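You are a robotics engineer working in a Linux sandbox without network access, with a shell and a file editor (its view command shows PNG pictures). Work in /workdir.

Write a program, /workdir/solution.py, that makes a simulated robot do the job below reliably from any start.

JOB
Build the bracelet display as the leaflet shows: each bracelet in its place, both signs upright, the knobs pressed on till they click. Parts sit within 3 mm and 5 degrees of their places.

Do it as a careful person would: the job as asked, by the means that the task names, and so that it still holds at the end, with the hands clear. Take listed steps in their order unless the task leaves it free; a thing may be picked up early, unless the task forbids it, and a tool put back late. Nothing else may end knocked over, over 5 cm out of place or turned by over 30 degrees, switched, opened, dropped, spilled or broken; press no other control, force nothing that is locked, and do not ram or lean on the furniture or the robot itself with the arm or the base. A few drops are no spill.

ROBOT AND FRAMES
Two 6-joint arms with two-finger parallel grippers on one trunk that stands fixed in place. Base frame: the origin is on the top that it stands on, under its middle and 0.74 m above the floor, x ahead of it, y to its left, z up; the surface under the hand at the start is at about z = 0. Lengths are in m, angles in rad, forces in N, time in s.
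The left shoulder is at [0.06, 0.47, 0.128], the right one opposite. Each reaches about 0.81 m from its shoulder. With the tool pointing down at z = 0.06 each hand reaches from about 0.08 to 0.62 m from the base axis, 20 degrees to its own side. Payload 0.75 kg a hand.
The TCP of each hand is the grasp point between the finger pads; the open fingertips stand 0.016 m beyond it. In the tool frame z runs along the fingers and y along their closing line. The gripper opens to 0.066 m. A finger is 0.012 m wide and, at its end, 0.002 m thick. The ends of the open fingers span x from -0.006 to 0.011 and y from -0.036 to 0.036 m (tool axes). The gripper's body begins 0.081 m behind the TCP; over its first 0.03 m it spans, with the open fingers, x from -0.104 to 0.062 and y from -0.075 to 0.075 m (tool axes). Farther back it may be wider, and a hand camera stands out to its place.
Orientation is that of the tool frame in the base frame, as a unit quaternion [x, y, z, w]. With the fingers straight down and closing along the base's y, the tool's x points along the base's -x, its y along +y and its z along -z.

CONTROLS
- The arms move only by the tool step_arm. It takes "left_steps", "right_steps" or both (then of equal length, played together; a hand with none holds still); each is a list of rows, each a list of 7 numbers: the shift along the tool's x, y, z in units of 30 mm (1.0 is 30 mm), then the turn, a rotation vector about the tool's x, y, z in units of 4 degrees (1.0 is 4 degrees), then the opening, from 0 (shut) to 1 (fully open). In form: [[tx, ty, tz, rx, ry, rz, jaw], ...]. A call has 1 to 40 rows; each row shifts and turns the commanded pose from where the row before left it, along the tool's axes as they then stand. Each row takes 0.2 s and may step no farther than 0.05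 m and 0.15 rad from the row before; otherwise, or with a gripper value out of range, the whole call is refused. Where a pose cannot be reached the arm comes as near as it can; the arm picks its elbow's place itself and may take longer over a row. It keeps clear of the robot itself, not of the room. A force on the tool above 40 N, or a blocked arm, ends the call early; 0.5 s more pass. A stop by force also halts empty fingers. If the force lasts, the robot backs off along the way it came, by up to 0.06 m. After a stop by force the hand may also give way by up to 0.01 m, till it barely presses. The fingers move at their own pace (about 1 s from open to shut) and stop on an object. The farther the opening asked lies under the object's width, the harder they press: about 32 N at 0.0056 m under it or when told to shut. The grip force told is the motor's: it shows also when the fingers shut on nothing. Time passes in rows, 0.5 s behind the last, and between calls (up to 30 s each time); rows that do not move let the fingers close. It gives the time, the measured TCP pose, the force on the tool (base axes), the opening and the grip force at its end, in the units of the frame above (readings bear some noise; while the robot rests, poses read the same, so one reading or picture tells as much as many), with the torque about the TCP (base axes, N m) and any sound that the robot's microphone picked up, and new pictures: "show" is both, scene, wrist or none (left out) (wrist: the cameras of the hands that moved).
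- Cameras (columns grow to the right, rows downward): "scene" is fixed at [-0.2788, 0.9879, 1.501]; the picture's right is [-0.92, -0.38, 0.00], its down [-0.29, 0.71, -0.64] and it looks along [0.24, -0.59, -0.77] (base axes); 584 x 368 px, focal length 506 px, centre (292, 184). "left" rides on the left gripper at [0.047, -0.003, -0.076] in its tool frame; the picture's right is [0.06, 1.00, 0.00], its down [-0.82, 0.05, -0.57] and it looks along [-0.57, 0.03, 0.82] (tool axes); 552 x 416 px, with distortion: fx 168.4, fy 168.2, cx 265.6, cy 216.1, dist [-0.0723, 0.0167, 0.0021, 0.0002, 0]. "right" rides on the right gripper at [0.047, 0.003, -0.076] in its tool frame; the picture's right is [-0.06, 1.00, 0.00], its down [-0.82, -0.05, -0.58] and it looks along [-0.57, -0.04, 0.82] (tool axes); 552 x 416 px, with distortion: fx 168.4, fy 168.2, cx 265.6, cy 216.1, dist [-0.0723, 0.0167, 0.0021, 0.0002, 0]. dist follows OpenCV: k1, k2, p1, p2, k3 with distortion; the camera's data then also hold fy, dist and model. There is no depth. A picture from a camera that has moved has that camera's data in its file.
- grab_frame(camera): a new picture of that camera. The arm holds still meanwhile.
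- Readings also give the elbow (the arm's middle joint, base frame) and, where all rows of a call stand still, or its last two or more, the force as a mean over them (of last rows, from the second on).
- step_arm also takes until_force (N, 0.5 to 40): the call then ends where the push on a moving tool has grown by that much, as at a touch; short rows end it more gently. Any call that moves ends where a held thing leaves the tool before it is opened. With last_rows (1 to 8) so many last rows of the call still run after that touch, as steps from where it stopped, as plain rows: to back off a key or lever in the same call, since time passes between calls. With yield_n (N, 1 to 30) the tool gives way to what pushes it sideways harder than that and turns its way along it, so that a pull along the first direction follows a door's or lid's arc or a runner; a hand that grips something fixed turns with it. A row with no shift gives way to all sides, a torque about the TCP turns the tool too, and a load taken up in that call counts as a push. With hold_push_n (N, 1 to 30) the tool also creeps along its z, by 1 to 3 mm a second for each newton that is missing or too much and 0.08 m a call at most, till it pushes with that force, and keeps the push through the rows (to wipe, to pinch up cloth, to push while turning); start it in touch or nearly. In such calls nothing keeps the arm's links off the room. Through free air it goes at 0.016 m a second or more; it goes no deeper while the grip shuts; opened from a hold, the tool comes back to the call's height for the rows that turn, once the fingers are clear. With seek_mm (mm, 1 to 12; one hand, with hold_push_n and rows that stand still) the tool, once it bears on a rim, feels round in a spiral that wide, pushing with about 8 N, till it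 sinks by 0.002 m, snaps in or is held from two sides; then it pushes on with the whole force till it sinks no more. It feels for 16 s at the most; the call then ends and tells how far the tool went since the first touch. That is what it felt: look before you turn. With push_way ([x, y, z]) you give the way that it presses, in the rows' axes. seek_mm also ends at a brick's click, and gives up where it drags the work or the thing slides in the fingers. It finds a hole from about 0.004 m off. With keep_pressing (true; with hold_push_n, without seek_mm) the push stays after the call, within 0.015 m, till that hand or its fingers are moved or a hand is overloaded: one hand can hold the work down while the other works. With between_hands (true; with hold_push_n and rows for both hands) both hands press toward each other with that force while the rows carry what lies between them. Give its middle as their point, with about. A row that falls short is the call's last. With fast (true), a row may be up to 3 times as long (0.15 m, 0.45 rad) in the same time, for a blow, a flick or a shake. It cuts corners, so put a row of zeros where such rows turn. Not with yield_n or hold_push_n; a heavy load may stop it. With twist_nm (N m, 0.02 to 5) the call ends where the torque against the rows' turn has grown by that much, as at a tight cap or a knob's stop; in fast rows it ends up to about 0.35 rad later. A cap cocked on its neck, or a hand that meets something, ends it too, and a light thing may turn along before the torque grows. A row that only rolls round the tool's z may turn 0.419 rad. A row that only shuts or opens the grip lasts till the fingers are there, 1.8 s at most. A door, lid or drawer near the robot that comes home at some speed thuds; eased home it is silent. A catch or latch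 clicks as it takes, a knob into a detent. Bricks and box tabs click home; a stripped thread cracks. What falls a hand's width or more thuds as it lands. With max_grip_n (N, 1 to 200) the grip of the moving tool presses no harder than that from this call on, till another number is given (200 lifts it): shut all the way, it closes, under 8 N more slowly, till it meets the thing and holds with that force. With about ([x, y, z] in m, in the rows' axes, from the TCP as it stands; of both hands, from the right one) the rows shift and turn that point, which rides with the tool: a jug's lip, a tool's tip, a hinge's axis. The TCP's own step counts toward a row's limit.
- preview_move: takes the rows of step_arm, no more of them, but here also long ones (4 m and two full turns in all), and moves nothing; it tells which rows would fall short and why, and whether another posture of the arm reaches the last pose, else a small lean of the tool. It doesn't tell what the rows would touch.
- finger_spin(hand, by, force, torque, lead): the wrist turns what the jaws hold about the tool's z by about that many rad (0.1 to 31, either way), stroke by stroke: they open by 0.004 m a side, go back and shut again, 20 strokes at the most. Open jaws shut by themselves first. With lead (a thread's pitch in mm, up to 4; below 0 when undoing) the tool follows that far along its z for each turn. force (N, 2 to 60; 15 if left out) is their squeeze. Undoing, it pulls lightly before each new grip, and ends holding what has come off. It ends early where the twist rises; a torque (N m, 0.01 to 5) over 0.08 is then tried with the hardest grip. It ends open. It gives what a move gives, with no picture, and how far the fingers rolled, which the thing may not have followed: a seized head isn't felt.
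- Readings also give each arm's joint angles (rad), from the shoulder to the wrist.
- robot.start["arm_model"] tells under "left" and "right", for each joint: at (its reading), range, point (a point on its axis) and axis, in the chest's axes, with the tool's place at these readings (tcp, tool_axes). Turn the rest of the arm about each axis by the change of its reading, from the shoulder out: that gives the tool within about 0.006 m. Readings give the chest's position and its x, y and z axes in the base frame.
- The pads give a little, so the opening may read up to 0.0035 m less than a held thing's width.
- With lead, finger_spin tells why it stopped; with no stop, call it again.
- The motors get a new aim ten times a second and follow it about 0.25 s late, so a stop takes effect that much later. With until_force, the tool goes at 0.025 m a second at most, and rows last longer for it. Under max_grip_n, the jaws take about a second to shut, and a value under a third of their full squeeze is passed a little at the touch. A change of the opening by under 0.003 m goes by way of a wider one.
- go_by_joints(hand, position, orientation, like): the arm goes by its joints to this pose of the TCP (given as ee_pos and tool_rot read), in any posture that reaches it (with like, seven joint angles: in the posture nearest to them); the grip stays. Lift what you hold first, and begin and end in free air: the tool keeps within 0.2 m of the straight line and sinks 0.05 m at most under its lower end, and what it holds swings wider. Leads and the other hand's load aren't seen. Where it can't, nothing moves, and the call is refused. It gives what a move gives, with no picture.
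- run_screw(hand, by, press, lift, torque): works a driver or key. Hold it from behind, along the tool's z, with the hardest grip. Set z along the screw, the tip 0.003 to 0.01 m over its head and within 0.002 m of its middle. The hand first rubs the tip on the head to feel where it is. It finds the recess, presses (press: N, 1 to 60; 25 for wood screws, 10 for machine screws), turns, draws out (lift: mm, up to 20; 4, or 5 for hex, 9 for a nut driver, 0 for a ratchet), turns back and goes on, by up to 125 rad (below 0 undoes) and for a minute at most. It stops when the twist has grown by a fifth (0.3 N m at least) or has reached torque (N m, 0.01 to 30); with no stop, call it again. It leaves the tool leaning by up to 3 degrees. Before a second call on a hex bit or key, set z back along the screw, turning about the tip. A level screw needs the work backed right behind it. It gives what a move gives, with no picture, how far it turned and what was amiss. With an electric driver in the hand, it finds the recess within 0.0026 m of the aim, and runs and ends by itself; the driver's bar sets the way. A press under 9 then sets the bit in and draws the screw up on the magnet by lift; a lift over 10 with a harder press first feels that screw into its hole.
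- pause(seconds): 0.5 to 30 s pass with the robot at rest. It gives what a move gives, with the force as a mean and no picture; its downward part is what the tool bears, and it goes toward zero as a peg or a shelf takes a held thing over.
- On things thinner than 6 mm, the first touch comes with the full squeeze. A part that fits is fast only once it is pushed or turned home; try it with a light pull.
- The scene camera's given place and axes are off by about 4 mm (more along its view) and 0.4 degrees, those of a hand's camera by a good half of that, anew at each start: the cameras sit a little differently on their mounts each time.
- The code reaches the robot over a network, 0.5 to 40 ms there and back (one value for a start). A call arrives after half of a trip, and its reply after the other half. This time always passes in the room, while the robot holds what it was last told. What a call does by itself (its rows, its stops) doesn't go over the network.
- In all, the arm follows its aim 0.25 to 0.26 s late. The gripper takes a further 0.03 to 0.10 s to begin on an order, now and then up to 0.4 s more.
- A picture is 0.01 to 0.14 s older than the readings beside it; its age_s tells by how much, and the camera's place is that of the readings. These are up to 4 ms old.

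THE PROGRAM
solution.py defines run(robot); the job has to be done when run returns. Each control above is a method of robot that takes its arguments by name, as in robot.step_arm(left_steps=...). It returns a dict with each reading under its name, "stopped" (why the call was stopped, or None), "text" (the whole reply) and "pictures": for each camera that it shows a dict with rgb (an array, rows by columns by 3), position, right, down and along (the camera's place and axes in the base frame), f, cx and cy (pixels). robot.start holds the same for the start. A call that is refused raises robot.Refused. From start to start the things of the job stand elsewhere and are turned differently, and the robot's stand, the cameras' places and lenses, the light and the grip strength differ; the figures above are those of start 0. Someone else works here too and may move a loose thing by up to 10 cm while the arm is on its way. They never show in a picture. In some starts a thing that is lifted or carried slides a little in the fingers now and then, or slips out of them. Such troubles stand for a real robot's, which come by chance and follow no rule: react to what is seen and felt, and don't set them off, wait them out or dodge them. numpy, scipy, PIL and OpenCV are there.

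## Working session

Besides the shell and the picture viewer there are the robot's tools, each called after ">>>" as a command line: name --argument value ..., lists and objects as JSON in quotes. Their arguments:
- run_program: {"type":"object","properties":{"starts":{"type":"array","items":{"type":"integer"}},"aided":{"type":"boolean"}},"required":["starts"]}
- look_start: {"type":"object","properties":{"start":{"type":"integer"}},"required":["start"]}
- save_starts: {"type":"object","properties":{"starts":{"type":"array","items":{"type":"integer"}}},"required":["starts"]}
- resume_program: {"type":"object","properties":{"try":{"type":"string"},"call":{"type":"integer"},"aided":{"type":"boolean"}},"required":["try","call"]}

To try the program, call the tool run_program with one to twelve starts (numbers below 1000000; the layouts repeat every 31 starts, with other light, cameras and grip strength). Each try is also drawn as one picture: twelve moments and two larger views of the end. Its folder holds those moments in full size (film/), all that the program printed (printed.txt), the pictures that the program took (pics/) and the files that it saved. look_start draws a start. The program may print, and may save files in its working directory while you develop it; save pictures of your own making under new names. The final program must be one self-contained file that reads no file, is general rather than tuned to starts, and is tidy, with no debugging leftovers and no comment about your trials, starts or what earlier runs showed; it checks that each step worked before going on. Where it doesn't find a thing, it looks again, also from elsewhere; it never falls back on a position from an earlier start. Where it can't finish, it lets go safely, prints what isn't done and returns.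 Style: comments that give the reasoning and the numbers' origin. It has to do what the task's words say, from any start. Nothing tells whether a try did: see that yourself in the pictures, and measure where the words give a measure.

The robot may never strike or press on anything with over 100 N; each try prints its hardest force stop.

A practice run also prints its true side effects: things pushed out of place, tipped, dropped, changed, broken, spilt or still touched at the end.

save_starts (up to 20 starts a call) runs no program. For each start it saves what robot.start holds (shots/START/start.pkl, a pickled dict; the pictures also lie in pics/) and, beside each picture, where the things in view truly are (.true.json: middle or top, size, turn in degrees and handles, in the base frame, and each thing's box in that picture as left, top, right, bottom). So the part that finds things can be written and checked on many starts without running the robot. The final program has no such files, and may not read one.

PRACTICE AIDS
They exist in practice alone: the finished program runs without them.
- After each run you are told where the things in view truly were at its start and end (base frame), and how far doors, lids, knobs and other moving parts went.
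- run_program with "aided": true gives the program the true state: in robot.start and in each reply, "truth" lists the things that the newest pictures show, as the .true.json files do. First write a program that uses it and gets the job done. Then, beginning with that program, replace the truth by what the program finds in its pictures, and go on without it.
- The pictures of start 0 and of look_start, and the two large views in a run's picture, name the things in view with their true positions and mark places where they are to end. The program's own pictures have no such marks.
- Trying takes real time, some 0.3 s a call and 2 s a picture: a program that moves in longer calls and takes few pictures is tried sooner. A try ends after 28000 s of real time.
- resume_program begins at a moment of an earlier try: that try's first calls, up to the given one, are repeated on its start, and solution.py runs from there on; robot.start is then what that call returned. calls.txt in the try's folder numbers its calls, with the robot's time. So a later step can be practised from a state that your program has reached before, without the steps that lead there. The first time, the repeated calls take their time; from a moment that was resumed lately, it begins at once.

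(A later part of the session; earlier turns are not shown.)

```bash
cd /workdir; cat src/22_ringfit.py src/25_parts.py
```

```text
# The mean outline of a braid (mm); it is as if it began a little under the table.
RING = hoop([(23, 2.6), (23, 12.6), (25, 16.6), (28.6, 16.6), (30.7, 12.6), (30.7, 2.6), (28.6, -1.4), (25, -1.4)])
KNOT_ANGLES = np.arange(0, 360, 1.0) * DEG


def fit_ring(views, pose, others=(), reach=10 * MM):
    """Centre a bracelet in the plane of this pose and turn its x to the knot, if that shows. Gives the pose, and how clear it is.

    A braid has no clean outline, and the white and grey ones differ from the table mostly by their texture. So the look
    of ring and background is learnt on the spot, and the silhouette is moved to where the pixels look most like ring.
    """
    cell = 0.6 * MM
    half = int((0.046 + reach) / cell)
    plane = grid([-half, -half], [half + 1, half + 1], 1) * cell + 9 * MM * UP
    radius = np.hypot(plane[..., 0], plane[..., 1])

    def blur(image, size):
        return cv2.GaussianBlur(image, (0, 0), size * MM / cell)

    hidden = [view.covered(others) for view in views]
    for reach in (reach, reach / 2, 2 * MM):
        steps = int(reach / cell)
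        places, knots, clearness = 0, 0, []
        for view, covered in zip(views, hidden):
            pixels = view.project(apply(pose, plane))
            shown = view.shows(pixels, covered, pose[2, 3] + 9 * MM)
            colour = view.colour(sample(view.rgb, pixels))
            texture = np.log(blur(np.abs(blur(colour[..., 0], 0.5) - blur(colour[..., 0], 1.5)), 1.3) + 0.008)
            looks = np.dstack([blur(colour, 0.8), texture])
            ring = sample(view.mask(RING, pose).astype(np.float32), pixels)
            near = blur(ring, 1.5)
            inside, outside = shown & (near > 0.7), shown & (near < 0.1) & (radius < 0.048)
            if min(inside.sum(), outside.sum()) < 500:
                continue
            odds = blur(likelihood(looks, inside) - likelihood(looks, outside), 0.5)
            evidence = np.float32(np.tanh(odds / 2) * shown)
            places = places + cv2.matchTemplate(evidence, ring[steps:-steps, steps:-steps], cv2.TM_CCORR)
            beyond = evidence * (near < 0.3)
            knots = knots + cv2.filter2D(beyond, -1, np.float32(radius < 5.5 * MM)[half - 10:half + 11, half - 10:half + 11])
            clearness.append((evidence[inside].mean() - evidence[outside].mean()) / 2)
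        if not clearness:
            return pose, 0.0
        places = cv2.resize(places, None, fx=3, fy=3, interpolation=cv2.INTER_CUBIC)
        row, column = (np.array(np.unravel_index(places.argmax(), places.shape)) - 1) / 3 - steps
        pose = pose @ shift(column * cell, row * cell)
    circle = [half + column, half + row] + 33 * MM / cell * np.c_[np.cos(KNOT_ANGLES), np.sin(KNOT_ANGLES)]
    knots = sample(knots, circle[None])[0] * (cell / MM) ** 2 / len(clearness)
    angle = KNOT_ANGLES[knots.argmax()]
    lead = knots.max() - knots[np.abs(wrap(KNOT_ANGLES - angle)) > 20 * DEG].max()      # mm² more than anywhere else
    weights = np.maximum(knots - knots.max() + 15, 0) * (np.abs(wrap(KNOT_ANGLES - angle)) < 12 * DEG)
    angle += weights @ wrap(KNOT_ANGLES - angle) / weights.sum()
    return pose @ turn(2, angle * (lead > 12)), np.mean(clearness)


def likelihood(looks, among):
    """Log density of each pixel's looks under a heavy-tailed bell that is fitted to the chosen pixels."""
    chosen = looks[among]
    spread = np.cov(chosen.T) + np.diag([0.05, 0.006, 0.008, 0.1]) ** 2
    gaps = looks - chosen.mean(0)
    return -0.5 * np.log(np.linalg.det(spread)) - 6 * np.log1p(((gaps @ np.linalg.inv(spread)) * gaps).sum(-1) / 8)


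class Braid:
    """The pattern of a bracelet in the fingers. Its outline can't tell a slide towards the camera from one across; this can."""

    def __init__(self, view, held, others):
        around, section = (a.ravel() for a in np.meshgrid(np.arange(0, 360, 2.5) * DEG, np.arange(-45, 226, 18) * DEG))
        outwards, across, up = np.c_[np.cos(around), np.sin(around), 0 * around], np.cos(section)[:, None], np.sin(section)[:, None] * UP
        self.points = (outwards * (27 + 3.5 * across) + 7.6 * UP + 8 * up) * MM
        eye = apply(inverse(view.tool @ held), view.pose[:3, 3])
        self.facing = (unit(2 * outwards * across + up) * unit(eye - self.points)).sum(1) > 0.5
        self.first, self.held, self.shown = view, held, self.in_sight(view, held, others)

    def in_sight(self, view, held, others):
        points = apply(view.tool @ held, self.points)
        return self.facing & view.shows(view.project(points), view.covered(others), points[:, 2])

    def follow(self, view, others):
        """The pose, slid and swivelled between the pads, in which the pattern shows best; and its correlation."""
        held, points = self.held, self.points[self.shown & self.in_sight(view, self.held, others)]
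        if len(points) < 50:
            return held, 0.0

        def read(view, helds):
            """The fine light and shade at the points, for each pose in the tool's axes."""
            bright = view.colour(view.rgb)[..., 0]
            values = sample(cv2.GaussianBlur(bright, (0, 0), 0.8) - cv2.GaussianBlur(bright, (0, 0), 3), view.project(apply(view.tool @ helds, points)))
            return unit(values - values.mean(1, keepdims=True))

        pattern = read(self.first, held[None])[0]
        for step, count in ((1.5, 8), (0.5, 3)):      # mm
            x, z = (a.ravel() * step for a in np.meshgrid(*[np.arange(-count, count + 1)] * 2))
            best = []
            for swivel in np.arange(-2, 3) * 3 * step:
                helds = shift(x * MM, 0, z * MM) @ shift(*TIP) @ turn(1, swivel * DEG) @ shift(*-TIP) @ held
                scores = read(view, helds) @ pattern - 0.002 * (np.hypot(x, z) + abs(swivel))
                best.append((scores.max(), helds[scores.argmax()]))
            score, held = max(best, key=lambda item: item[0])
        return held, score


# ------------------------------------------------------------------ the parts (mm; measured in pictures)

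WALNUT = Paint([(-1.7, -0.55), (0.07, 0.45), (-0.08, 0.4)])
BEECH = Paint([(-0.9, -0.1), (0.12, 0.35), (0.25, 0.6)])
BRASS = Paint([(-1.3, -0.2), (0.12, 0.3), (0.65, 1.5)], fringe=1.0)      # at its rim it mirrors what is behind it
BLACK = Paint([(-3, -1.0), (-0.15, 0.1), (-0.3, 0.1)])
CREAM = Paint([(-0.8, 0.4), (0.0, 0.15), (0.02, 0.25)])
TABLE = Paint([(-0.5, 0.5), (-0.06, 0.06), (-0.12, 0.1)])
CORDS = {"purple": Paint([(-1.8, -0.5), (0.12, 0.4), (-0.8, -0.33)]), "teal": Paint([(-1.8, -0.6), (-1.1, -0.35), (-0.7, -0.2)]),
         "pink": Paint([(-1.3, -0.2), (0.45, 0.9), (-0.12, 0.06)]), "yellow": Paint([(-1.5, -0.4), (0.05, 0.2), (0.6, 1.5)]),
         "grey": Paint([(-1.2, -0.6), (-0.09, 0), (-0.2, -0.03)], rough=True),
         "white": Paint([(-0.4, 0.1), (-0.06, 0.02), (-0.1, 0.02)], rough=True)}


def rectangle(length, width, band=0, middle=0):
    """A stencil's area: a rectangle, or a band round it."""
    def area(x, y):
        beyond = np.maximum(np.abs(x - middle) - length / 2, np.abs(y) - width / 2)
        return (beyond > 0) & (beyond < band) if band else beyond < 0
    return area


def annuli(*bounds):
    return lambda x, y: np.any([(np.hypot(x, y) >= inner) & (np.hypot(x, y) < outer) for inner, outer in bounds], axis=0)


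class Solid:
    """A block or a round post to keep clear of, as it stands in its thing's axes."""

    def __init__(self, low, high, length=0, width=0, radius=0, x=0, y=0, lean=0):
        self.pose = turn(1, lean) @ shift(x * MM, y * MM, (low + high) / 2 * MM)
        self.half, self.radius = np.array([length, width, high - low]) / 2 * MM, radius * MM
        ends = (low - high) / 2, (high - low) / 2
        self.hull = apply(self.pose, lathe([(radius, z) for z in ends], 12) if radius else
                          box((-length / 2, length / 2), (-width / 2, width / 2), ends))

    def distance(self, pose, points):
        beyond = np.abs(apply(inverse(pose @ self.pose), points)) - self.half
        x, y, z = beyond[..., 0], beyond[..., 1], beyond[..., 2]
        side = np.hypot(np.maximum(x, 0), np.maximum(y, 0)) + np.minimum(np.maximum(x, y), 0) - self.radius
        return np.hypot(np.maximum(side, 0), np.maximum(z, 0)) + np.minimum(np.maximum(side, z), 0)

    def balls(self):
        """Balls (x, y, z, radius) that fill it, well enough."""
        half = self.half + [self.radius, self.radius, 0]
        radius = max(half.min(), 6 * MM)
        axes = [np.linspace(-reach, reach, int(np.ceil(1.3 * reach / radius)) + 1) for reach in np.maximum(half - radius, 0)]
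        centres = apply(self.pose, np.array(list(itertools.product(*axes))))
        return np.c_[centres, np.full(len(centres), radius)]


# Spreads for Fit: a thing that is where it should be; one that lies flat somewhere near; one that may lie anyhow.
SNUG = [1.5 * MM, 1.5 * MM, 0.5 * MM, 0.003, 0.003, 0.02]
LEVEL = [10 * MM, 10 * MM, 0.7 * MM, 0.004, 0.004, 0.15]
LOOSE = [10 * MM] * 3 + [0.15] * 3


def plainest(fits):
    """Of fits with more and more freedom, a freer one counts only if it explains clearly more of the outline."""
    for rank, fit in enumerate(fits):
        fit.support -= 0.07 * rank
    return max(fits, key=lambda fit: fit.support)


class Thing:
    """Something on the table. Its origin is the middle of its underside; its pose is None while it is not known."""

    yaws = [0.0]       # at which its stencils are tried
    spreads = [LEVEL]
    enough = 0.5       # the least support with which it counts as seen

    def __init__(self, name):
        self.name, self.pose, self.mounted = name, None, False
        self.last_seen = None      # where to begin looking for it

    def hull(self):
        return [solid.hull for solid in self.solids]

    def guesses(self, pose):
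        """The ways it may lie where the stencils have found it."""
        return [pose]

    def measure(self, views, pose, others, reach, spreads=None):
        """The pose within the reach (m) that fits the pictures best, and its support."""
        distance = min(np.linalg.norm(view.pose[:3, 3] - pose[:3, 3]) for view in views)
        reach = min(16, reach * views[0].focal[0] / distance)
        fit = plainest([Fit(self, pose, views, spread, reach, others=others) for spread in spreads or self.spreads])
        return fit.pose, fit.support * min(1, fit.shown / 15)

    def lose(self):
        if self.pose is not None:
            self.pose, self.last_seen = None, self.pose[:3, 3] * [1, 1, 0]


class Base(Thing):
    """x points to its back; the price slot is at its front."""

    PEGS = [shift(14 * MM, side * 62 * MM, 22 * MM) for side in (1, -1)]      # left and right, as seen from the front
    paint = WALNUT
    faces = [([rounded_box((-60, 60), (-115, 115), (1, 21.2), 3.2)], WALNUT)] + [
        ([apply(peg, lathe([(6, -1), (6, 20), (3.9, 22)], 16))], BEECH) for peg in PEGS]
    stencils, yaws = [(15, rectangle(112, 222), rectangle(130, 240, 20))], np.arange(0, 180, 6) * DEG
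    solids = [Solid(0, 22, 120, 230), Solid(0, 31, 14, 59, x=-44.5)] + [Solid(0, 44, radius=6, x=14, y=y) for y in (62, -62)]

    def guesses(self, pose):
        return [pose, pose @ turn(2, np.pi)]


class Leaflet(Thing):
    """The tent card, which leans back. Its origin lies under its dark print of the display from above."""

    LEAN = 26 * DEG
    paint = WALNUT
    faces = [([apply(turn(1, LEAN), box((0, 0.1), (-65.5, 65.5), (13, 81)))], WALNUT)]
    stencils = [(z, rectangle(6, 125, middle=0.49 * z), lambda x, y, z=z: (np.abs(x - 0.49 * z) < 4) & (np.abs(np.abs(y) - 80) < 10))
                for z in (18, 30, 67)] + [(z, lambda x, y: x > np.inf, rectangle(6, 125, middle=0.49 * z)) for z in (3, 82)]
    yaws = np.arange(-30, 31, 6) * DEG
    solids = [Solid(0, 297, 60, 420, x=30, y=103, lean=LEAN), Solid(0, 150, 100, 420, x=143, y=103)]


class Holder(Thing):
    """The stand in which the two signs come, 30 mm to either side of its middle."""

    SLOTS = {"header sign": shift(0, 30 * MM, 10 * MM), "price sign": shift(0, -30 * MM, 10 * MM)}
    paint = Paint([(-1.3, -0.4), (0.08, 0.3), (0.05, 0.4)])
    faces = [([box((-42, 42), (-45, 45), (0, 7))], paint), ([box((-35, 35), (28.5, 31.5), (10, 60))], BLACK)]
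    stencils, yaws = [(7, rectangle(78, 84), rectangle(92, 98, 15))], np.arange(0, 180, 10) * DEG
    solids = [Solid(0, 19, 84, 90)]

    def guesses(self, pose):
        return [pose @ turn(2, k * np.pi / 2) for k in range(4)]


YAWS = np.arange(24) * 15 * DEG
LEANS = np.arange(-36, 49, 12) * DEG


class Grip:
    """A way to hold a part (mm), at each of the YAWS and LEANS: the height of the fingertips, the width between them, and
    how far they open. within: how far the hand's yaw may be from the given one, or its opposite. lean: the best, and the
    scale. aside: off the part's middle, along the closing line. back: the open fingers go down and up this far behind."""

    def __init__(self, height, width, opening, yaw=0, within=90, lean=(0, 35), aside=0, back=0):
        self.height, self.width, self.opening, self.back = height * MM, width * MM, opening * MM, back * MM
        self.grasps, self.approaches = (flat(0, 0, YAWS[:, None], self.height) @ shift(-behind, aside * MM)
                                        @ turn(1, np.pi - LEANS) @ shift(*-TIP) for behind in (0, self.back))
        askew = np.abs(wrap(2 * (YAWS[:, None] - yaw * DEG))) / 2 / DEG
        self.dislike = np.where(askew < within + 1, ((LEANS / DEG - lean[0]) / lean[1]) ** 2, np.inf)


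class Part(Thing):
    """A thing that is to be mounted. place: its pose in the base's axes. depth: how far it goes down into or over what takes it."""

    turns = range(24)      # by which steps of 15 degrees it may be turned in its place
    share = 0.7            # of the task's allowance, which it may use up at first
    home = 6.5 * MM        # at this height over its seat it is past the last edge at which it may catch
    rails = 0              # under this height over its seat it can only move along its x
    slots = None           # if it can't stand on the table: where on the base it may be set down on its way

    def __init__(self, name, place, depth):
        super().__init__(name)
        self.place, self.depth = place, depth * MM
        self.taken_from, self.times_fitted = None, 0
        self.failed = []      # the grasps with which something went wrong

    def rise(self, grip):
        """How far the hand rises from the grasp: till the fingertips are 25 mm over the part, and till it is off its seat."""
        return max(np.vstack(self.hull())[:, 2].max() + 25 * MM - grip.height, (self.pose[2, 3] > 15 * MM) * (self.depth + 20 * MM))

    def in_place(self, base):
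        """Whether it is within the task's 3 mm and 5 degrees. After its first two fittings, the room that is left for
        the measure's error is given up bit by bit."""
        share = np.interp(self.times_fitted, [2, 5], [self.share, 1])
        off, ways = inverse(base @ self.place) @ self.pose, len(self.turns)
        askew = wrap(heading(off) * ways) / ways if ways < len(YAWS) else 0
        return np.linalg.norm(off[:3, 3]) < share * 3 * MM and np.hypot(tilt(off), askew) < share * 5 * DEG

    def measure_held(self, view, held, others, lifted):
        """Its pose in the tool's axes. One picture hardly tells its distance; but before it is lifted its height is known, and
        afterwards it can only slide down or up between the pads, and swivel."""
        x, _, z = view.tool[2, :3]
        plumb = view.tool @ shift(*TIP) @ turn(1, np.arctan2(x, z))
        spread = [0.4 * MM, 0.3 * MM, 3 * MM, 0.01, 0.08, 0.01] if lifted else [1.5 * MM, 0.5 * MM, 0.5 * MM, 0.01, 0.02, 0.02]
        fit = Fit(self, view.tool @ held, [view], spread, 14 if lifted else 8, plumb)
        return inverse(view.tool) @ fit.pose if fit.support > 0.4 else held


class Roll(Part):
    grips = [Grip(50, 36, 58, lean=(24, 24))]      # leaning, the camera sees past it to the peg
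    paint = BEECH
    faces = [([lathe([(18, 0), (18, 69), (12.3, 76)]), lathe([(4.9, 76), (4.9, 86.3)], 16),
               lathe([(3.4, 86), (3.4, 95), (1.5, 97)], 16)], BEECH)]
    stencils = [(z, annuli((0, 15)), annuli((24, 36))) for z in (10, 35, 60)]
    solids = [Solid(0, 75, radius=18), Solid(0, 97, radius=5)]

    def hull(self):
        return self.faces[0][0]

    def __init__(self, peg):
        super().__init__("display roll", peg, 22)


class Bracelet(Part):
    """x points to its knot."""

    # From outside, where the open fingers barely pass, and not on the knot; or, to get it out of a corner, by its cord.
    grips = [Grip(4, 62, 66, within=45, back=22)] + [Grip(4, 8, 26, within=60, aside=aside) for aside in (27, -27)]
    grips[0].dislike[::2] += 2      # to the pads it has twelve corners, one at the knot; held by two of them it may turn
    turns, share = [0], 0.5      # nothing but the hand centres it
    stencils = [(9, annuli((24, 30)), annuli((0, 14), (40, 48)))]
    solids = [Solid(0, 18, radius=32), Solid(3, 15, radius=6, x=33)]
    HULL = hoop([(22, 0), (22, 18), (33, 18), (33, 0)], 12) + [solids[1].hull]

    def __init__(self, colour, peg, layer, knot):
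        low = 18 * layer
        super().__init__(colour + " bracelet", peg @ flat(0, 0, (180 + knot) * DEG, low * MM), 97 - low)
        self.paint, self.braid = CORDS[colour], None
        self.faces = [(RING, self.paint)]

    def hull(self):
        return self.HULL

    def measure(self, views, pose, others, reach, spreads=None):
        found, clearness = fit_ring(views, pose, others, reach)
        # On the display its knot is half hidden among others: a small turn is the measure's error, a large one a mistake.
        if pose[2, 3] > 15 * MM and not 7 * DEG < abs(heading(inverse(pose) @ found)) < 25 * DEG:
            found[:3, :3] = pose[:3, :3]
        circle = apply(found, lathe([(27, 9), (27, 15)], 60))
        matches = np.concatenate([view.read(self.paint.map(view), pixels[view.shows(pixels, view.covered(others), circle[:, 2])])
                                  for view in views for pixels in [view.project(circle)]] + [[0]])
        # Only its better lit half tells its colour. Shadows on the bare table are up to 0.55 clear, bracelets 0.85 or more.
        return found, np.mean(matches[matches >= np.median(matches)]) * np.clip((clearness - 0.5) / 0.35, 0, 1)

    def measure_held(self, view, held, others, lifted):
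        """From so near its outline is too ragged to go by; its pattern tells how it has slid."""
        if lifted:
            slid, likeness = self.braid.follow(view, others)
            held = slid if likeness > 0.4 else held
        self.braid = Braid(view, held, others)
        return held


class Bar(Part):
    """x runs along it. It is held by the rails on its top, so that the fingers stay clear of whatever it lies on."""

    PLACE, SLOT = (flat(14 * MM, 0, np.pi / 2, z * MM) for z in (100, 110))
    grips, turns = [Grip(12, 13, 30, within=0, lean=(0, 17))], [0, 12]
    paint = WALNUT
    faces = [([box((-82.5, 82.5), y, (0, 7.7)) for y in ((-14.1, -6), (6, 14.1))] + [box((-39, 39), (-6.7, 6.7), (7, 18.7))]
              + [box(x, (-7, 7), (0, 7.7)) for x in ((-82.5, -68), (-56, 56), (68, 82.5))]
              + [piece + [x * MM, 0, 0] for x in (-62, 62) for piece in hoop([(5.5, 0), (5.5, 7.7), (9, 7.7), (9, 0)], 10)], WALNUT)]
    stencils, yaws = [(12, rectangle(156, 22), rectangle(175, 40, 12))], np.arange(0, 180, 4) * DEG
    solids = [Solid(0, 8, 165, 28.4), Solid(0, 19, 78, 13.4)]
    spreads = [LOOSE]

    def __init__(self):
        super().__init__("top bar", self.PLACE, 19)

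    def guesses(self, pose):
        """It may lie flat, or lean on its rest along its length or across."""
        return [pose @ shift(z=7 * MM) @ turn(0, roll * DEG) @ turn(1, pitch * DEG)
                for roll, pitch in ((0, 0), (0, 10), (0, -10), (30, 0), (-30, 0))]


class Knob(Part):
    grips = [Grip(4, 22, 40, lean=(-24, 24))]      # at this lean the camera is straight above it
    paint, home = BRASS, 4 * MM
    faces = [([lathe([(11, 0), (11, 14), (9, 18), (6.3, 21)])], BRASS)]
    stencils = [(10, annuli((0, 9)), annuli((17, 26)))]
    solids = [Solid(0, 21, radius=11)]

    def __init__(self, peg):
        super().__init__("brass knob", peg @ shift(z=88 * MM), 9)

    def in_place(self, base):
        """Only its click tells that it is on."""
        return self.mounted

    def measure_held(self, view, held, others, lifted):
        """Its rim fades into what is behind it, but the middle of its yellow is sure. A later slide doesn't show from above."""
        points = grid([-14 * MM] * 2, [14.1 * MM] * 2, 0.5 * MM) + 11 * MM * UP
        for _ in range(0 if lifted else 3):
            yellow = view.colour(sample(view.rgb, view.project(apply(view.tool @ held, points))))[..., 2]
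            held = held @ shift(*np.average(points[..., :2], (0, 1), np.clip(yellow - 0.35, 1e-6, 0.3)))
        return held


class Sign(Part):
    """It stands upright, with x along its width. Both of its sides are printed. It is held by its edges, if the fingers
    open that far, or by its faces."""

    turns = [0, 12]
    rails, home = 7.5 * MM, 3.5 * MM      # a slot's rails are 9 mm high, the stops at its ends 6 mm
    spreads = [[3 * MM, 3 * MM, 0.7 * MM, 0.005, 0.005, 0.05], LOOSE]

    def __init__(self, name, place, length, height, paint, slots):
        super().__init__(name, place, 9)
        self.paint, self.slots = paint, slots
        self.grips = [Grip(height - 20, length, length + 12, 90, 0)] * (length < 53) + [Grip(height - 18, 3, 18, within=0)]
        self.grips[0].dislike[:, np.isclose(LEANS, -24 * DEG)] += 2      # from straight above a slide wouldn't show
        self.faces = [([box((-length / 2, length / 2), (-1.5, 1.5), (0, height))], paint)]
        self.solids = [Solid(0, height, length, 3)]


def parts_in_order():
    """The leaflet's steps 2 to 8. Its knots point to the front, turned by so many degrees to the right."""
    left, right = Base.PEGS
    return [Roll(left), Roll(right), Bracelet("purple", left, 0, 25), Bracelet("teal", right, 0, -25), Bracelet("pink", left, 1, 0),
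            Bracelet("yellow", right, 1, 0), Bracelet("white", left, 2, -25), Bracelet("grey", right, 2, 25), Bar(), Knob(left), Knob(right),
            Sign("price sign", flat(-44.5 * MM, 0, np.pi / 2, 22 * MM), 50, 40, CREAM, [Bar.SLOT]),
            Sign("header sign", Bar.SLOT, 70, 50, BLACK, [])]
```

```bash
cd /workdir; cat src/10_core.py src/20_pictures.py
```

```text
import itertools

import cv2
import numpy as np
from scipy.optimize import least_squares
from scipy.spatial import cKDTree
from scipy.spatial.transform import Rotation

cv2.setNumThreads(1)
MM = 0.001
DEG = np.pi / 180
UP = np.array([0.0, 0.0, 1.0])


# ------------------------------------------------------------------ poses (4 x 4 matrices)

def unit(v):
    return v / np.maximum(np.linalg.norm(v, axis=-1, keepdims=True), 1e-12)


def wrap(angle):
    return (angle + np.pi) % (2 * np.pi) - np.pi


def turn(axis, angle):
    """Pose(s) turned about x, y or z (axis 0, 1, 2)."""
    angle = np.asarray(angle, float)
    pose = np.zeros(angle.shape + (4, 4))
    i, j = (axis + 1) % 3, (axis + 2) % 3
    pose[..., axis, axis] = pose[..., 3, 3] = 1
    pose[..., i, i] = pose[..., j, j] = np.cos(angle)
    pose[..., j, i] = np.sin(angle)
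    pose[..., i, j] = -np.sin(angle)
    return pose


def shift(x=0.0, y=0.0, z=0.0):
    pose = np.tile(np.eye(4), np.broadcast(x, y, z).shape + (1, 1))
    pose[..., 0, 3], pose[..., 1, 3], pose[..., 2, 3] = x, y, z
    return pose


def inverse(pose):
    return np.linalg.inv(pose)


def apply(pose, points):
    """Points moved by a pose; of several poses, each moves all the points."""
    place = pose[..., :3, 3]
    return points @ np.swapaxes(pose[..., :3, :3], -1, -2) + (place[..., None, :] if np.ndim(points) > 1 and pose.ndim > 2 else place)


def nudged(pose, step):
    """The pose shifted by step[:3] and turned about its own origin by step[3:], in outer axes."""
    out = shift(*np.moveaxis(pose[..., :3, 3] + step[..., :3], -1, 0))
    out[..., :3, :3] = Rotation.from_rotvec(step[..., 3:]).as_matrix() @ pose[..., :3, :3]
    return out


def difference(a, b):
    """The step with which nudged(b, step) is a."""
    turned = Rotation.from_matrix(a[..., :3, :3] @ np.swapaxes(b[..., :3, :3], -1, -2))
    return np.concatenate([a[..., :3, 3] - b[..., :3, 3], turned.as_rotvec()], -1)


def heading(pose):
    return np.arctan2(pose[..., 1, 0], pose[..., 0, 0])


def tilt(pose):
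    return np.arccos(np.clip(pose[..., 2, 2], -1, 1))


def flat(x, y, yaw=0.0, z=0.0):
    return shift(x, y, z) @ turn(2, yaw)


def hand_pose(position, yaw=0.0, lean=0.0, roll=0.0):
    """Fingers down; with a lean they point ahead, towards the yaw, with the camera behind them."""
    return shift(*position) @ turn(2, yaw) @ turn(1, np.pi - lean) @ turn(0, roll)


# ------------------------------------------------------------------ shapes (lists of convex pieces)

def box(x, y, z):
    return np.array([(a, b, c) for a in x for b in y for c in z]) * MM


def lathe(profile, sides=32):
    """A convex body of revolution from (radius, height) pairs in mm."""
    a = np.arange(sides) * 2 * np.pi / sides
    return np.vstack([np.c_[r * np.cos(a), r * np.sin(a), np.full(sides, z)] for r, z in profile]) * MM


def hoop(profile, count=20):
    """A ring with this convex section, cut into convex segments."""
    rim = lathe(profile, count).reshape(len(profile), count, 3)
    return [np.vstack([rim[:, k - 1], rim[:, k]]) for k in range(count)]


def rounded_box(x, y, z, radius):
    ball = unit(np.array([(a, b, c) for a in (0, 1, 2) for b in (0, 1, 2) for c in (0, 1, 2)][1:], float))
    signs = box((-1, 1), (-1, 1), (-1, 1)) / MM
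    return np.vstack([corner + (ball - 1) * sign * radius * MM for corner, sign in zip(box(x, y, z), signs)])


# One finger in tool axes (mm), y counted outwards from its tip; triangulated from hand-camera pictures.
FINGER = [np.array(p) * MM for p in (
    [(-1, 0, 16), (8.5, 0, 16), (9.3, 3, 14), (-1, 3, 14), (20, 6, -38), (20, 26, -38), (-26, 7, -50), (-26, 27, -50)],
    [(x, y, z) for y in (7, 28) for x, z in ((20, -38), (28, -48), (25, -59), (20, -81), (-19, -81), (-22, -59), (-26, -50))])]
# Straight edges of a finger's outline: two ends (mm), and the way to the background.
FINGER_EDGES = [((-1.9, 0.15, 12.5), (-23.6, 6.3, -46.0), (-1, 0, 0)), ((7.5, 0, 16.2), (0, -0.2, 15.6), (0, 0, 1)),
                ((9.3, 2.9, 13.4), (16.05, 17.6, -20.3), (1, 0, 0)), ((-18.4, 7.75, -60.4), (-18.45, 7.75, -66.4), (-1, 0, 0)),
                ((16.95, 7.5, -55.2), (5.95, 7.5, -55.2), (0, 0, 1))]
# Balls (x, y, z, radius) round a finger; and round the rail, the housing on the far side, the camera and the wrist,
# which are the task's figures, split up as the pictures show them.
FINGER_BALLS = np.array([(3.7, 1.5, 12, 4), (3, 4, 3, 6.5), (-4, 7, -9, 7.5), (7, 8, -8, 7.5), (-7, 10, -22, 10), (9, 12, -21, 10),
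                         (-11, 14, -38, 13), (11, 16, -35, 13), (-14, 17, -54, 16), (17, 17, -51, 16), (0, 17, -70, 21)]) * MM
PALM_BALLS = np.array([(x, y, -98, 20) for x in (-12, 12) for y in (-58, -29, 0, 29, 58)] + [(48, 0, -88, 19), (45, 0, -115, 22)]
                      + [(x, 0, z, 32) for x in (-95, -62) for z in (-110, -130)] + [(0, 0, z, 42) for z in (-130, -165, -200)]) * MM
TIP = np.array([3.7, 0, 16]) * MM      # middle of the fingertips
FULL_OPENING = 66 * MM


def fingers(opening):
    return [(piece + [0, opening / 2, 0]) * [1, side, 1] for side in (-1, 1) for piece in FINGER]


def moved(pose, balls):
    centres = apply(pose, balls[:, :3])
    return np.concatenate([centres, np.broadcast_to(balls[:, 3:], centres.shape[:-1] + (1,))], -1)


# ------------------------------------------------------------------ pictures

WORK_AREA = np.array([[-0.08, -0.60], [0.68, 0.40]])      # the part of the table that the hands can reach


def grid(low, high, cell):
    """Points (rows: y, columns: x) that cover a rectangle of the table."""
    x, y = np.meshgrid(np.arange(low[0], high[0], cell), np.arange(low[1], high[1], cell))
    return np.stack([x, y, 0 * x], -1)


def sample(image, pixels, way=cv2.INTER_LINEAR):
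    pixels = pixels.astype(np.float32)
    return cv2.remap(image, pixels[..., 0], pixels[..., 1], way, borderMode=cv2.BORDER_REPLICATE)


class Paint:
    """Ranges of brightness, redness and yellowness (see View.colour); several ranges are alternatives."""

    SOFTNESS = np.float32([0.2, 0.05, 0.06])

    def __init__(self, *ranges, rough=False, fringe=0.2):
        """fringe: by so many pixels its edges may all seem to lie inside or outside of the true ones."""
        self.ranges, self.rough, self.fringe = np.float32(ranges), rough, fringe

    def match(self, colour):
        best = 0
        for low, high in self.ranges.transpose(0, 2, 1):
            beyond = (colour - np.clip(colour, low, high)) / self.SOFTNESS
            best = np.maximum(best, np.exp(-0.5 * (beyond ** 2).sum(-1)))
        return best

    def map(self, view):
        """How well each pixel matches. Braided cord is rough: its brightness varies by 4 % or more, the table's by 1 %."""
        colour = view.colour(view.rgb)
        if not self.rough:
            return self.match(colour)
        smooth = cv2.GaussianBlur(colour, (0, 0), 1.5)
        roughness = cv2.GaussianBlur(np.abs(colour - smooth)[..., 0], (0, 0), 1.2)
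        return self.match(smooth) * np.clip(roughness / 0.02 - 0.75, 0, 1)


class View:
    """A hand camera's picture, with its lens and its camera's pose (x right, y down, z along the view)."""

    TONES = np.float32([[1 / 3, 1, 0.5], [1 / 3, -1, 0.5], [1 / 3, 0, -1]])      # brightness, redness and yellowness from RGB

    def __init__(self, picture, arm):
        self.rgb = np.asarray(picture["rgb"])
        self.focal = np.array([picture["f"], picture["fy"]])
        self.centre = np.array([picture["cx"], picture["cy"]])
        self.dist = np.array(picture["dist"], float)
        self.arm, self.joints, self.opening = arm, arm.joints.copy(), arm.opening
        self.update()
        # Most of the work area is bare table: its colour, out of the shadows, tells exposure and colour cast.
        pixels = self.project(grid(*WORK_AREA, 0.015).reshape(-1, 3))
        seen = self.read(self.rgb, pixels[self.shows(pixels)]).astype(np.float32)
        seen = seen[np.argsort(seen.sum(1))][len(seen) // 2:len(seen) * 9 // 10]
        self.white = np.median(seen, axis=0) if len(seen) else np.float32([200, 200, 200])

    def update(self):
        """Take the camera's pose from the arm's calibration, and mask the fingers."""
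        self.tool = self.arm.tool(self.joints)
        self.pose = self.tool @ self.arm.mount
        self.hidden = 255 * cv2.dilate(self.mask(fingers(self.opening), self.tool), np.ones((5, 5), np.uint8))
        self.hidden[-30:] = 255      # the palm may show along the lower border
        self.covers = {}
        return self

    def colour(self, rgb):
        """Brightness, redness and yellowness: logarithms of the ratios to the table, whose colour is thus (0, 0, 0)."""
        logs = np.log(np.maximum(rgb, 0) / self.white + np.float32(0.05)) - np.float32(0.05)
        return logs @ self.TONES

    def project(self, points):
        p = (points - self.pose[:3, 3]) @ self.pose[:3, :3]
        # Points far outside the picture, or behind the camera, are held at three focal lengths.
        z = np.maximum(p[..., 2], np.hypot(p[..., 0], p[..., 1]) / 3 + 1e-9)
        x, y = p[..., 0] / z, p[..., 1] / z
        r2 = x * x + y * y
        k1, k2, p1, p2, k3 = self.dist
        a = 1 + r2 * (k1 + r2 * (k2 + r2 * k3))
        return np.stack([x * a + 2 * p1 * x * y + p2 * (r2 + 2 * x * x),
                         y * a + 2 * p2 * x * y + p1 * (r2 + 2 * y * y)], -1) * self.focal + self.centre

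    def read(self, image, pixels):
        height, width = self.rgb.shape[:2]
        at = np.clip(np.rint(pixels).astype(int), 0, [width - 1, height - 1])
        return image[at[..., 1], at[..., 0]]

    def shows(self, pixels, hidden=None, heights=0.0):
        """Whether what lies at these pixels, at these heights, is in sight (see covered)."""
        height, width = self.rgb.shape[:2]
        inside = ((pixels >= 3) & (pixels <= [width - 4, height - 4])).all(-1)
        return inside & (self.read(self.hidden if hidden is None else hidden, pixels) <= np.clip(heights / MM + 1.5, 0, 254))

    def rims(self, pieces, pose, spacing):
        """For each piece, points round its silhouette, so many pixels apart, and the rim's direction there."""
        eye = apply(inverse(pose), self.pose[:3, 3])
        for piece in pieces:
            rays = unit(piece - eye)
            x, y, z = ahead = unit(rays.sum(0))
            across = np.array([[-z, 0, x], [x * y, -x * x - z * z, y * z]])
            plane = np.float32(rays @ across.T / np.maximum(rays @ ahead, 1e-3)[:, None])
            corners = cv2.convexHull(plane, returnPoints=False)[:, 0]
            if cv2.contourArea(plane[corners], oriented=True) < 0:
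                corners = corners[::-1]
            corners = np.append(corners, corners[0])
            arc = np.cumsum(np.append(0, np.linalg.norm(np.diff(rays[corners], axis=0), axis=1) + 1e-9))
            count = max(8, int(arc[-1] * self.focal[0] / spacing))
            at = (np.arange(count) + 0.5) * arc[-1] / count
            edge = np.searchsorted(arc, at) - 1
            along = np.diff(piece[corners], axis=0)[edge]
            points = piece[corners[edge]] + along * ((at - arc[edge]) / np.diff(arc)[edge])[:, None]
            yield apply(pose, points), unit(along) @ pose[:3, :3].T

    def polygons(self, rims):
        """The rims in the picture, in eighths of a pixel; of those behind the camera, nothing."""
        points = np.vstack(rims)
        ends = np.cumsum([len(rim) for rim in rims])[:-1]
        ahead = (points - self.pose[:3, 3]) @ self.pose[:3, 2] > 0
        pixels = np.rint(self.project(points) * 8).astype(np.int32)
        return [polygon for polygon, shown in zip(np.split(pixels, ends), np.split(ahead, ends)) if shown.any()]

    def filled(self, polygons, values=itertools.repeat(1)):
        mask = np.zeros(self.rgb.shape[:2], np.uint8)
        for polygon, value in zip(polygons, values):
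            cv2.fillPoly(mask, [polygon], value, shift=3)
        return mask

    def mask(self, pieces, pose):
        return self.filled(self.polygons([points for points, _ in self.rims(pieces, pose, 1.5)]))

    def covered(self, others):
        """For each pixel, below what height (mm) the fingers or these things may hide what is there: the camera looks down."""
        for thing in others:
            if self.covers.get(thing, [None])[0] is not thing.pose:
                tops = [int(min(apply(thing.pose, piece)[:, 2].max() / MM, 255)) for piece in thing.hull()]
                rims = [points for points, _ in self.rims(thing.hull(), thing.pose, 2)]
                self.covers[thing] = thing.pose, [(polygon, top) for rim, top in zip(rims, tops) for polygon in self.polygons([rim])]
        covers = sorted((cover for thing in others for cover in self.covers[thing][1]), key=lambda cover: cover[1])
        heights = self.filled([polygon for polygon, _ in covers], [top for _, top in covers])
        return np.maximum(self.hidden, cv2.dilate(heights, np.ones((5, 5), np.uint8)))

    def normals(self, points, along):
        pixels = self.project(points)
        return pixels, unit(self.project(points + 1e-4 * along) - pixels)[:, ::-1] * [1, -1]

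    def outline(self, pieces, pose, hidden):
        """Points 3 pixels apart on the outline of all pieces together: in space, in the picture, and the outward normals."""
        rims, along = zip(*self.rims(pieces, pose, 1))
        points = np.vstack(rims)[::3]
        pixels, normals = self.normals(points, np.vstack(along)[::3])
        keep = self.shows(pixels, hidden, points[:, 2])
        if len(pieces) > 1:
            keep &= self.read(self.filled(self.polygons(rims)), pixels + 1.8 * normals) == 0
        return points[keep], pixels[keep], normals[keep]

    def edges(self, pixels, normals, reach, paint):
        """Along each normal, the best edge within the reach (pixels) with the paint on its inner side; and how good it is, 0 to 1.

        Next to a thing its shadow may be as dark as it is. But a shadow has no hue and fades slowly; so hue counts threefold, and
        of the change over 2 pixels (the blur's width), only what it has beyond the change before and behind.
        """
        steps = np.arange(-reach - 3, reach + 3.1, 0.5)
        values = sample(self.rgb.astype(np.float32), pixels[:, None] + steps[:, None] * normals[:, None], cv2.INTER_CUBIC)
        tones = values / self.white @ (self.TONES * np.float32([1, 3, 3]))
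        change = tones[:, 4:] - tones[:, :-4]
        slope = np.linalg.norm(change[:, 3:-3], axis=2)
        peak = (slope[:, 1:-1] >= slope[:, 2:]) & (slope[:, 1:-1] > slope[:, :-2])
        contrast = np.linalg.norm(change[:, 4:-4] - (change[:, :-8] + change[:, 8:]) / 2, axis=2) / (tones[:, 6:-6, 0] + 0.2)
        match = paint.match(self.colour(values))
        merit = peak * contrast / (contrast + 0.1) * (0.15 + 0.85 * match[:, 2:-10]) * (1 - 0.6 * match[:, 10:-2])
        steps = steps[6:-6]
        best = np.argmax(merit * (1 - 0.4 * np.abs(steps) / reach), axis=1)
        rows = np.arange(len(pixels))
        before, at, after = (slope[rows, best + k] for k in range(3))
        offset = steps[best] + np.clip(0.25 * (before - after) / np.minimum(before - 2 * at + after, -1e-6), -0.5, 0.5)
        return pixels + offset[:, None] * normals, merit[rows, best]


class Fit:
    """Moves a thing until its outline lies on the edges in the pictures.

    spread: how far it may shift along and turn about the axes of frame (standard deviations). reach: how far off it may be at
    first, in pixels. others: things that may hide it. riders: those of them that stand on it, and whose outlines count too.
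    """

    def __init__(self, thing, pose, views, spread, reach, frame=None, others=(), riders=()):
        self.first, self.frame = pose, shift(*pose[:3, 3]) if frame is None else frame
        self.faces = [(view, view.covered([other for other in others if other is not owner]), [apply(place, piece) for piece in pieces], paint)
                      for owner, place in [(thing, np.eye(4))] + [(rider, rider.place) for rider in riders]
                      for pieces, paint in owner.faces for view in views]
        self.step, self.prior = np.zeros(7), np.diag(np.array([*spread, thing.paint.fringe]) ** -2)
        self.pose, self.information, self.shown, self.support = pose, self.prior, 0, 0.0
        while reach > 3:
            self.improve(int(reach))
            reach *= 0.6
        self.improve(3)
        self.improve(2)

    def at(self, step):
        return self.frame @ nudged(np.eye(4), step) @ inverse(self.frame) @ self.first

    def improve(self, reach):
        rows = []
        around = [self.at(self.step[:6] + 1e-5 * e) @ inverse(self.pose) for e in np.eye(6)]
        for view, hidden, pieces, paint in self.faces:
            points, pixels, normals = view.outline(pieces, self.pose, hidden)
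            if len(points):
                found, merit = view.edges(pixels + self.step[6] * normals, normals, reach, paint)
                slopes = ((view.project(apply(np.array(around), points)) - pixels) * normals).sum(-1).T / 1e-5
                rows.append(np.c_[slopes, np.ones(len(points)), ((found - pixels) * normals).sum(1) - self.step[6],
                                  merit * view.shows(found, hidden, points[:, 2])])
        if not rows:
            return
        rows = np.vstack(rows)
        slopes, gaps, trust = rows[:, :7], rows[:, 7], np.clip(rows[:, 8] / 0.4, 0, 1) ** 2
        change = np.zeros(7)
        for scale in np.geomspace(reach / 2, max(0.4, reach / 6), 8):      # far points count less and less
            weights = trust / (1 + ((gaps - slopes @ change) / scale) ** 2) / (1.2 * scale) ** 2
            self.information = slopes.T @ (weights[:, None] * slopes) + self.prior
            change = np.linalg.solve(self.information, slopes.T @ (weights * gaps) - self.prior @ self.step)
        self.step = self.step + change
        self.pose = self.at(self.step[:6])
        self.shown = len(rows)
        self.support = np.mean((np.abs(gaps - slopes @ change) < 1) * np.sqrt(trust))      # the share of the outline that is borne out

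    def doubt(self):
        """The covariance of the pose."""
        return np.linalg.inv(self.information)[:6, :6]


def search(views, paint, stencils, yaws, low, high, others=(), count=3):
    """The best places on the table for a pattern of paint, as (score, pose) pairs.

    stencils: (height, inside, outside); the last two tell of x and y (mm) whether the paint should be there, or should not.
    """
    margin, cell = (0.15, 5 * MM) if len(yaws) > 1 else (0.051, 3 * MM)      # the small things are the round ones
    points = grid(np.subtract(low, margin), np.add(high, margin), cell)
    matches = [paint.map(view) for view in views]
    hidden = [view.covered(others) for view in views]
    layers = []
    for height, _, _ in stencils:
        total, weight = np.zeros((2, *points.shape[:2]), np.float32)
        for view, match, covered in zip(views, matches, hidden):
            pixels = view.project(points + height * MM * UP)
            nearness = view.shows(pixels, covered, height * MM) * np.linalg.norm(points - view.pose[:3, 3], axis=-1) ** -6
            total += sample(match, pixels) * nearness
            weight += nearness
        layers.append((total / (weight + 1e-6), np.float32(weight > 0)))
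    half = int(margin / cell)
    around = grid([-half, -half], [half + 1, half + 1], 1) * cell / MM
    scores = np.zeros((len(yaws), *points.shape[:2]), np.float32)
    for score, yaw in zip(scores, yaws):
        x, y, _ = np.moveaxis(apply(turn(2, -yaw), around), -1, 0)
        for (_, inside, outside), (layer, seen) in zip(stencils, layers):
            for sign, kernel in ((1, np.float32(inside(x, y))), (-1, np.float32(outside(x, y)))):
                if kernel.any():      # what is out of sight counts for nothing, but two thirds in sight are enough
                    shown = np.maximum(cv2.filter2D(seen, -1, kernel), 0.65 * kernel.sum())
                    score += sign * cv2.filter2D(layer, -1, kernel) / shown / len(stencils)
    best = np.where(((points[..., :2] >= low) & (points[..., :2] <= high)).all(-1), scores.max(0), -1)
    places = []
    for _ in range(count):
        at = np.unravel_index(best.argmax(), best.shape)
        places.append((float(best[at]), flat(*points[at][:2], yaws[scores[:, at[0], at[1]].argmax()])))
        best[np.linalg.norm(points - points[at], axis=-1) < 0.02] = -1
    return places
```

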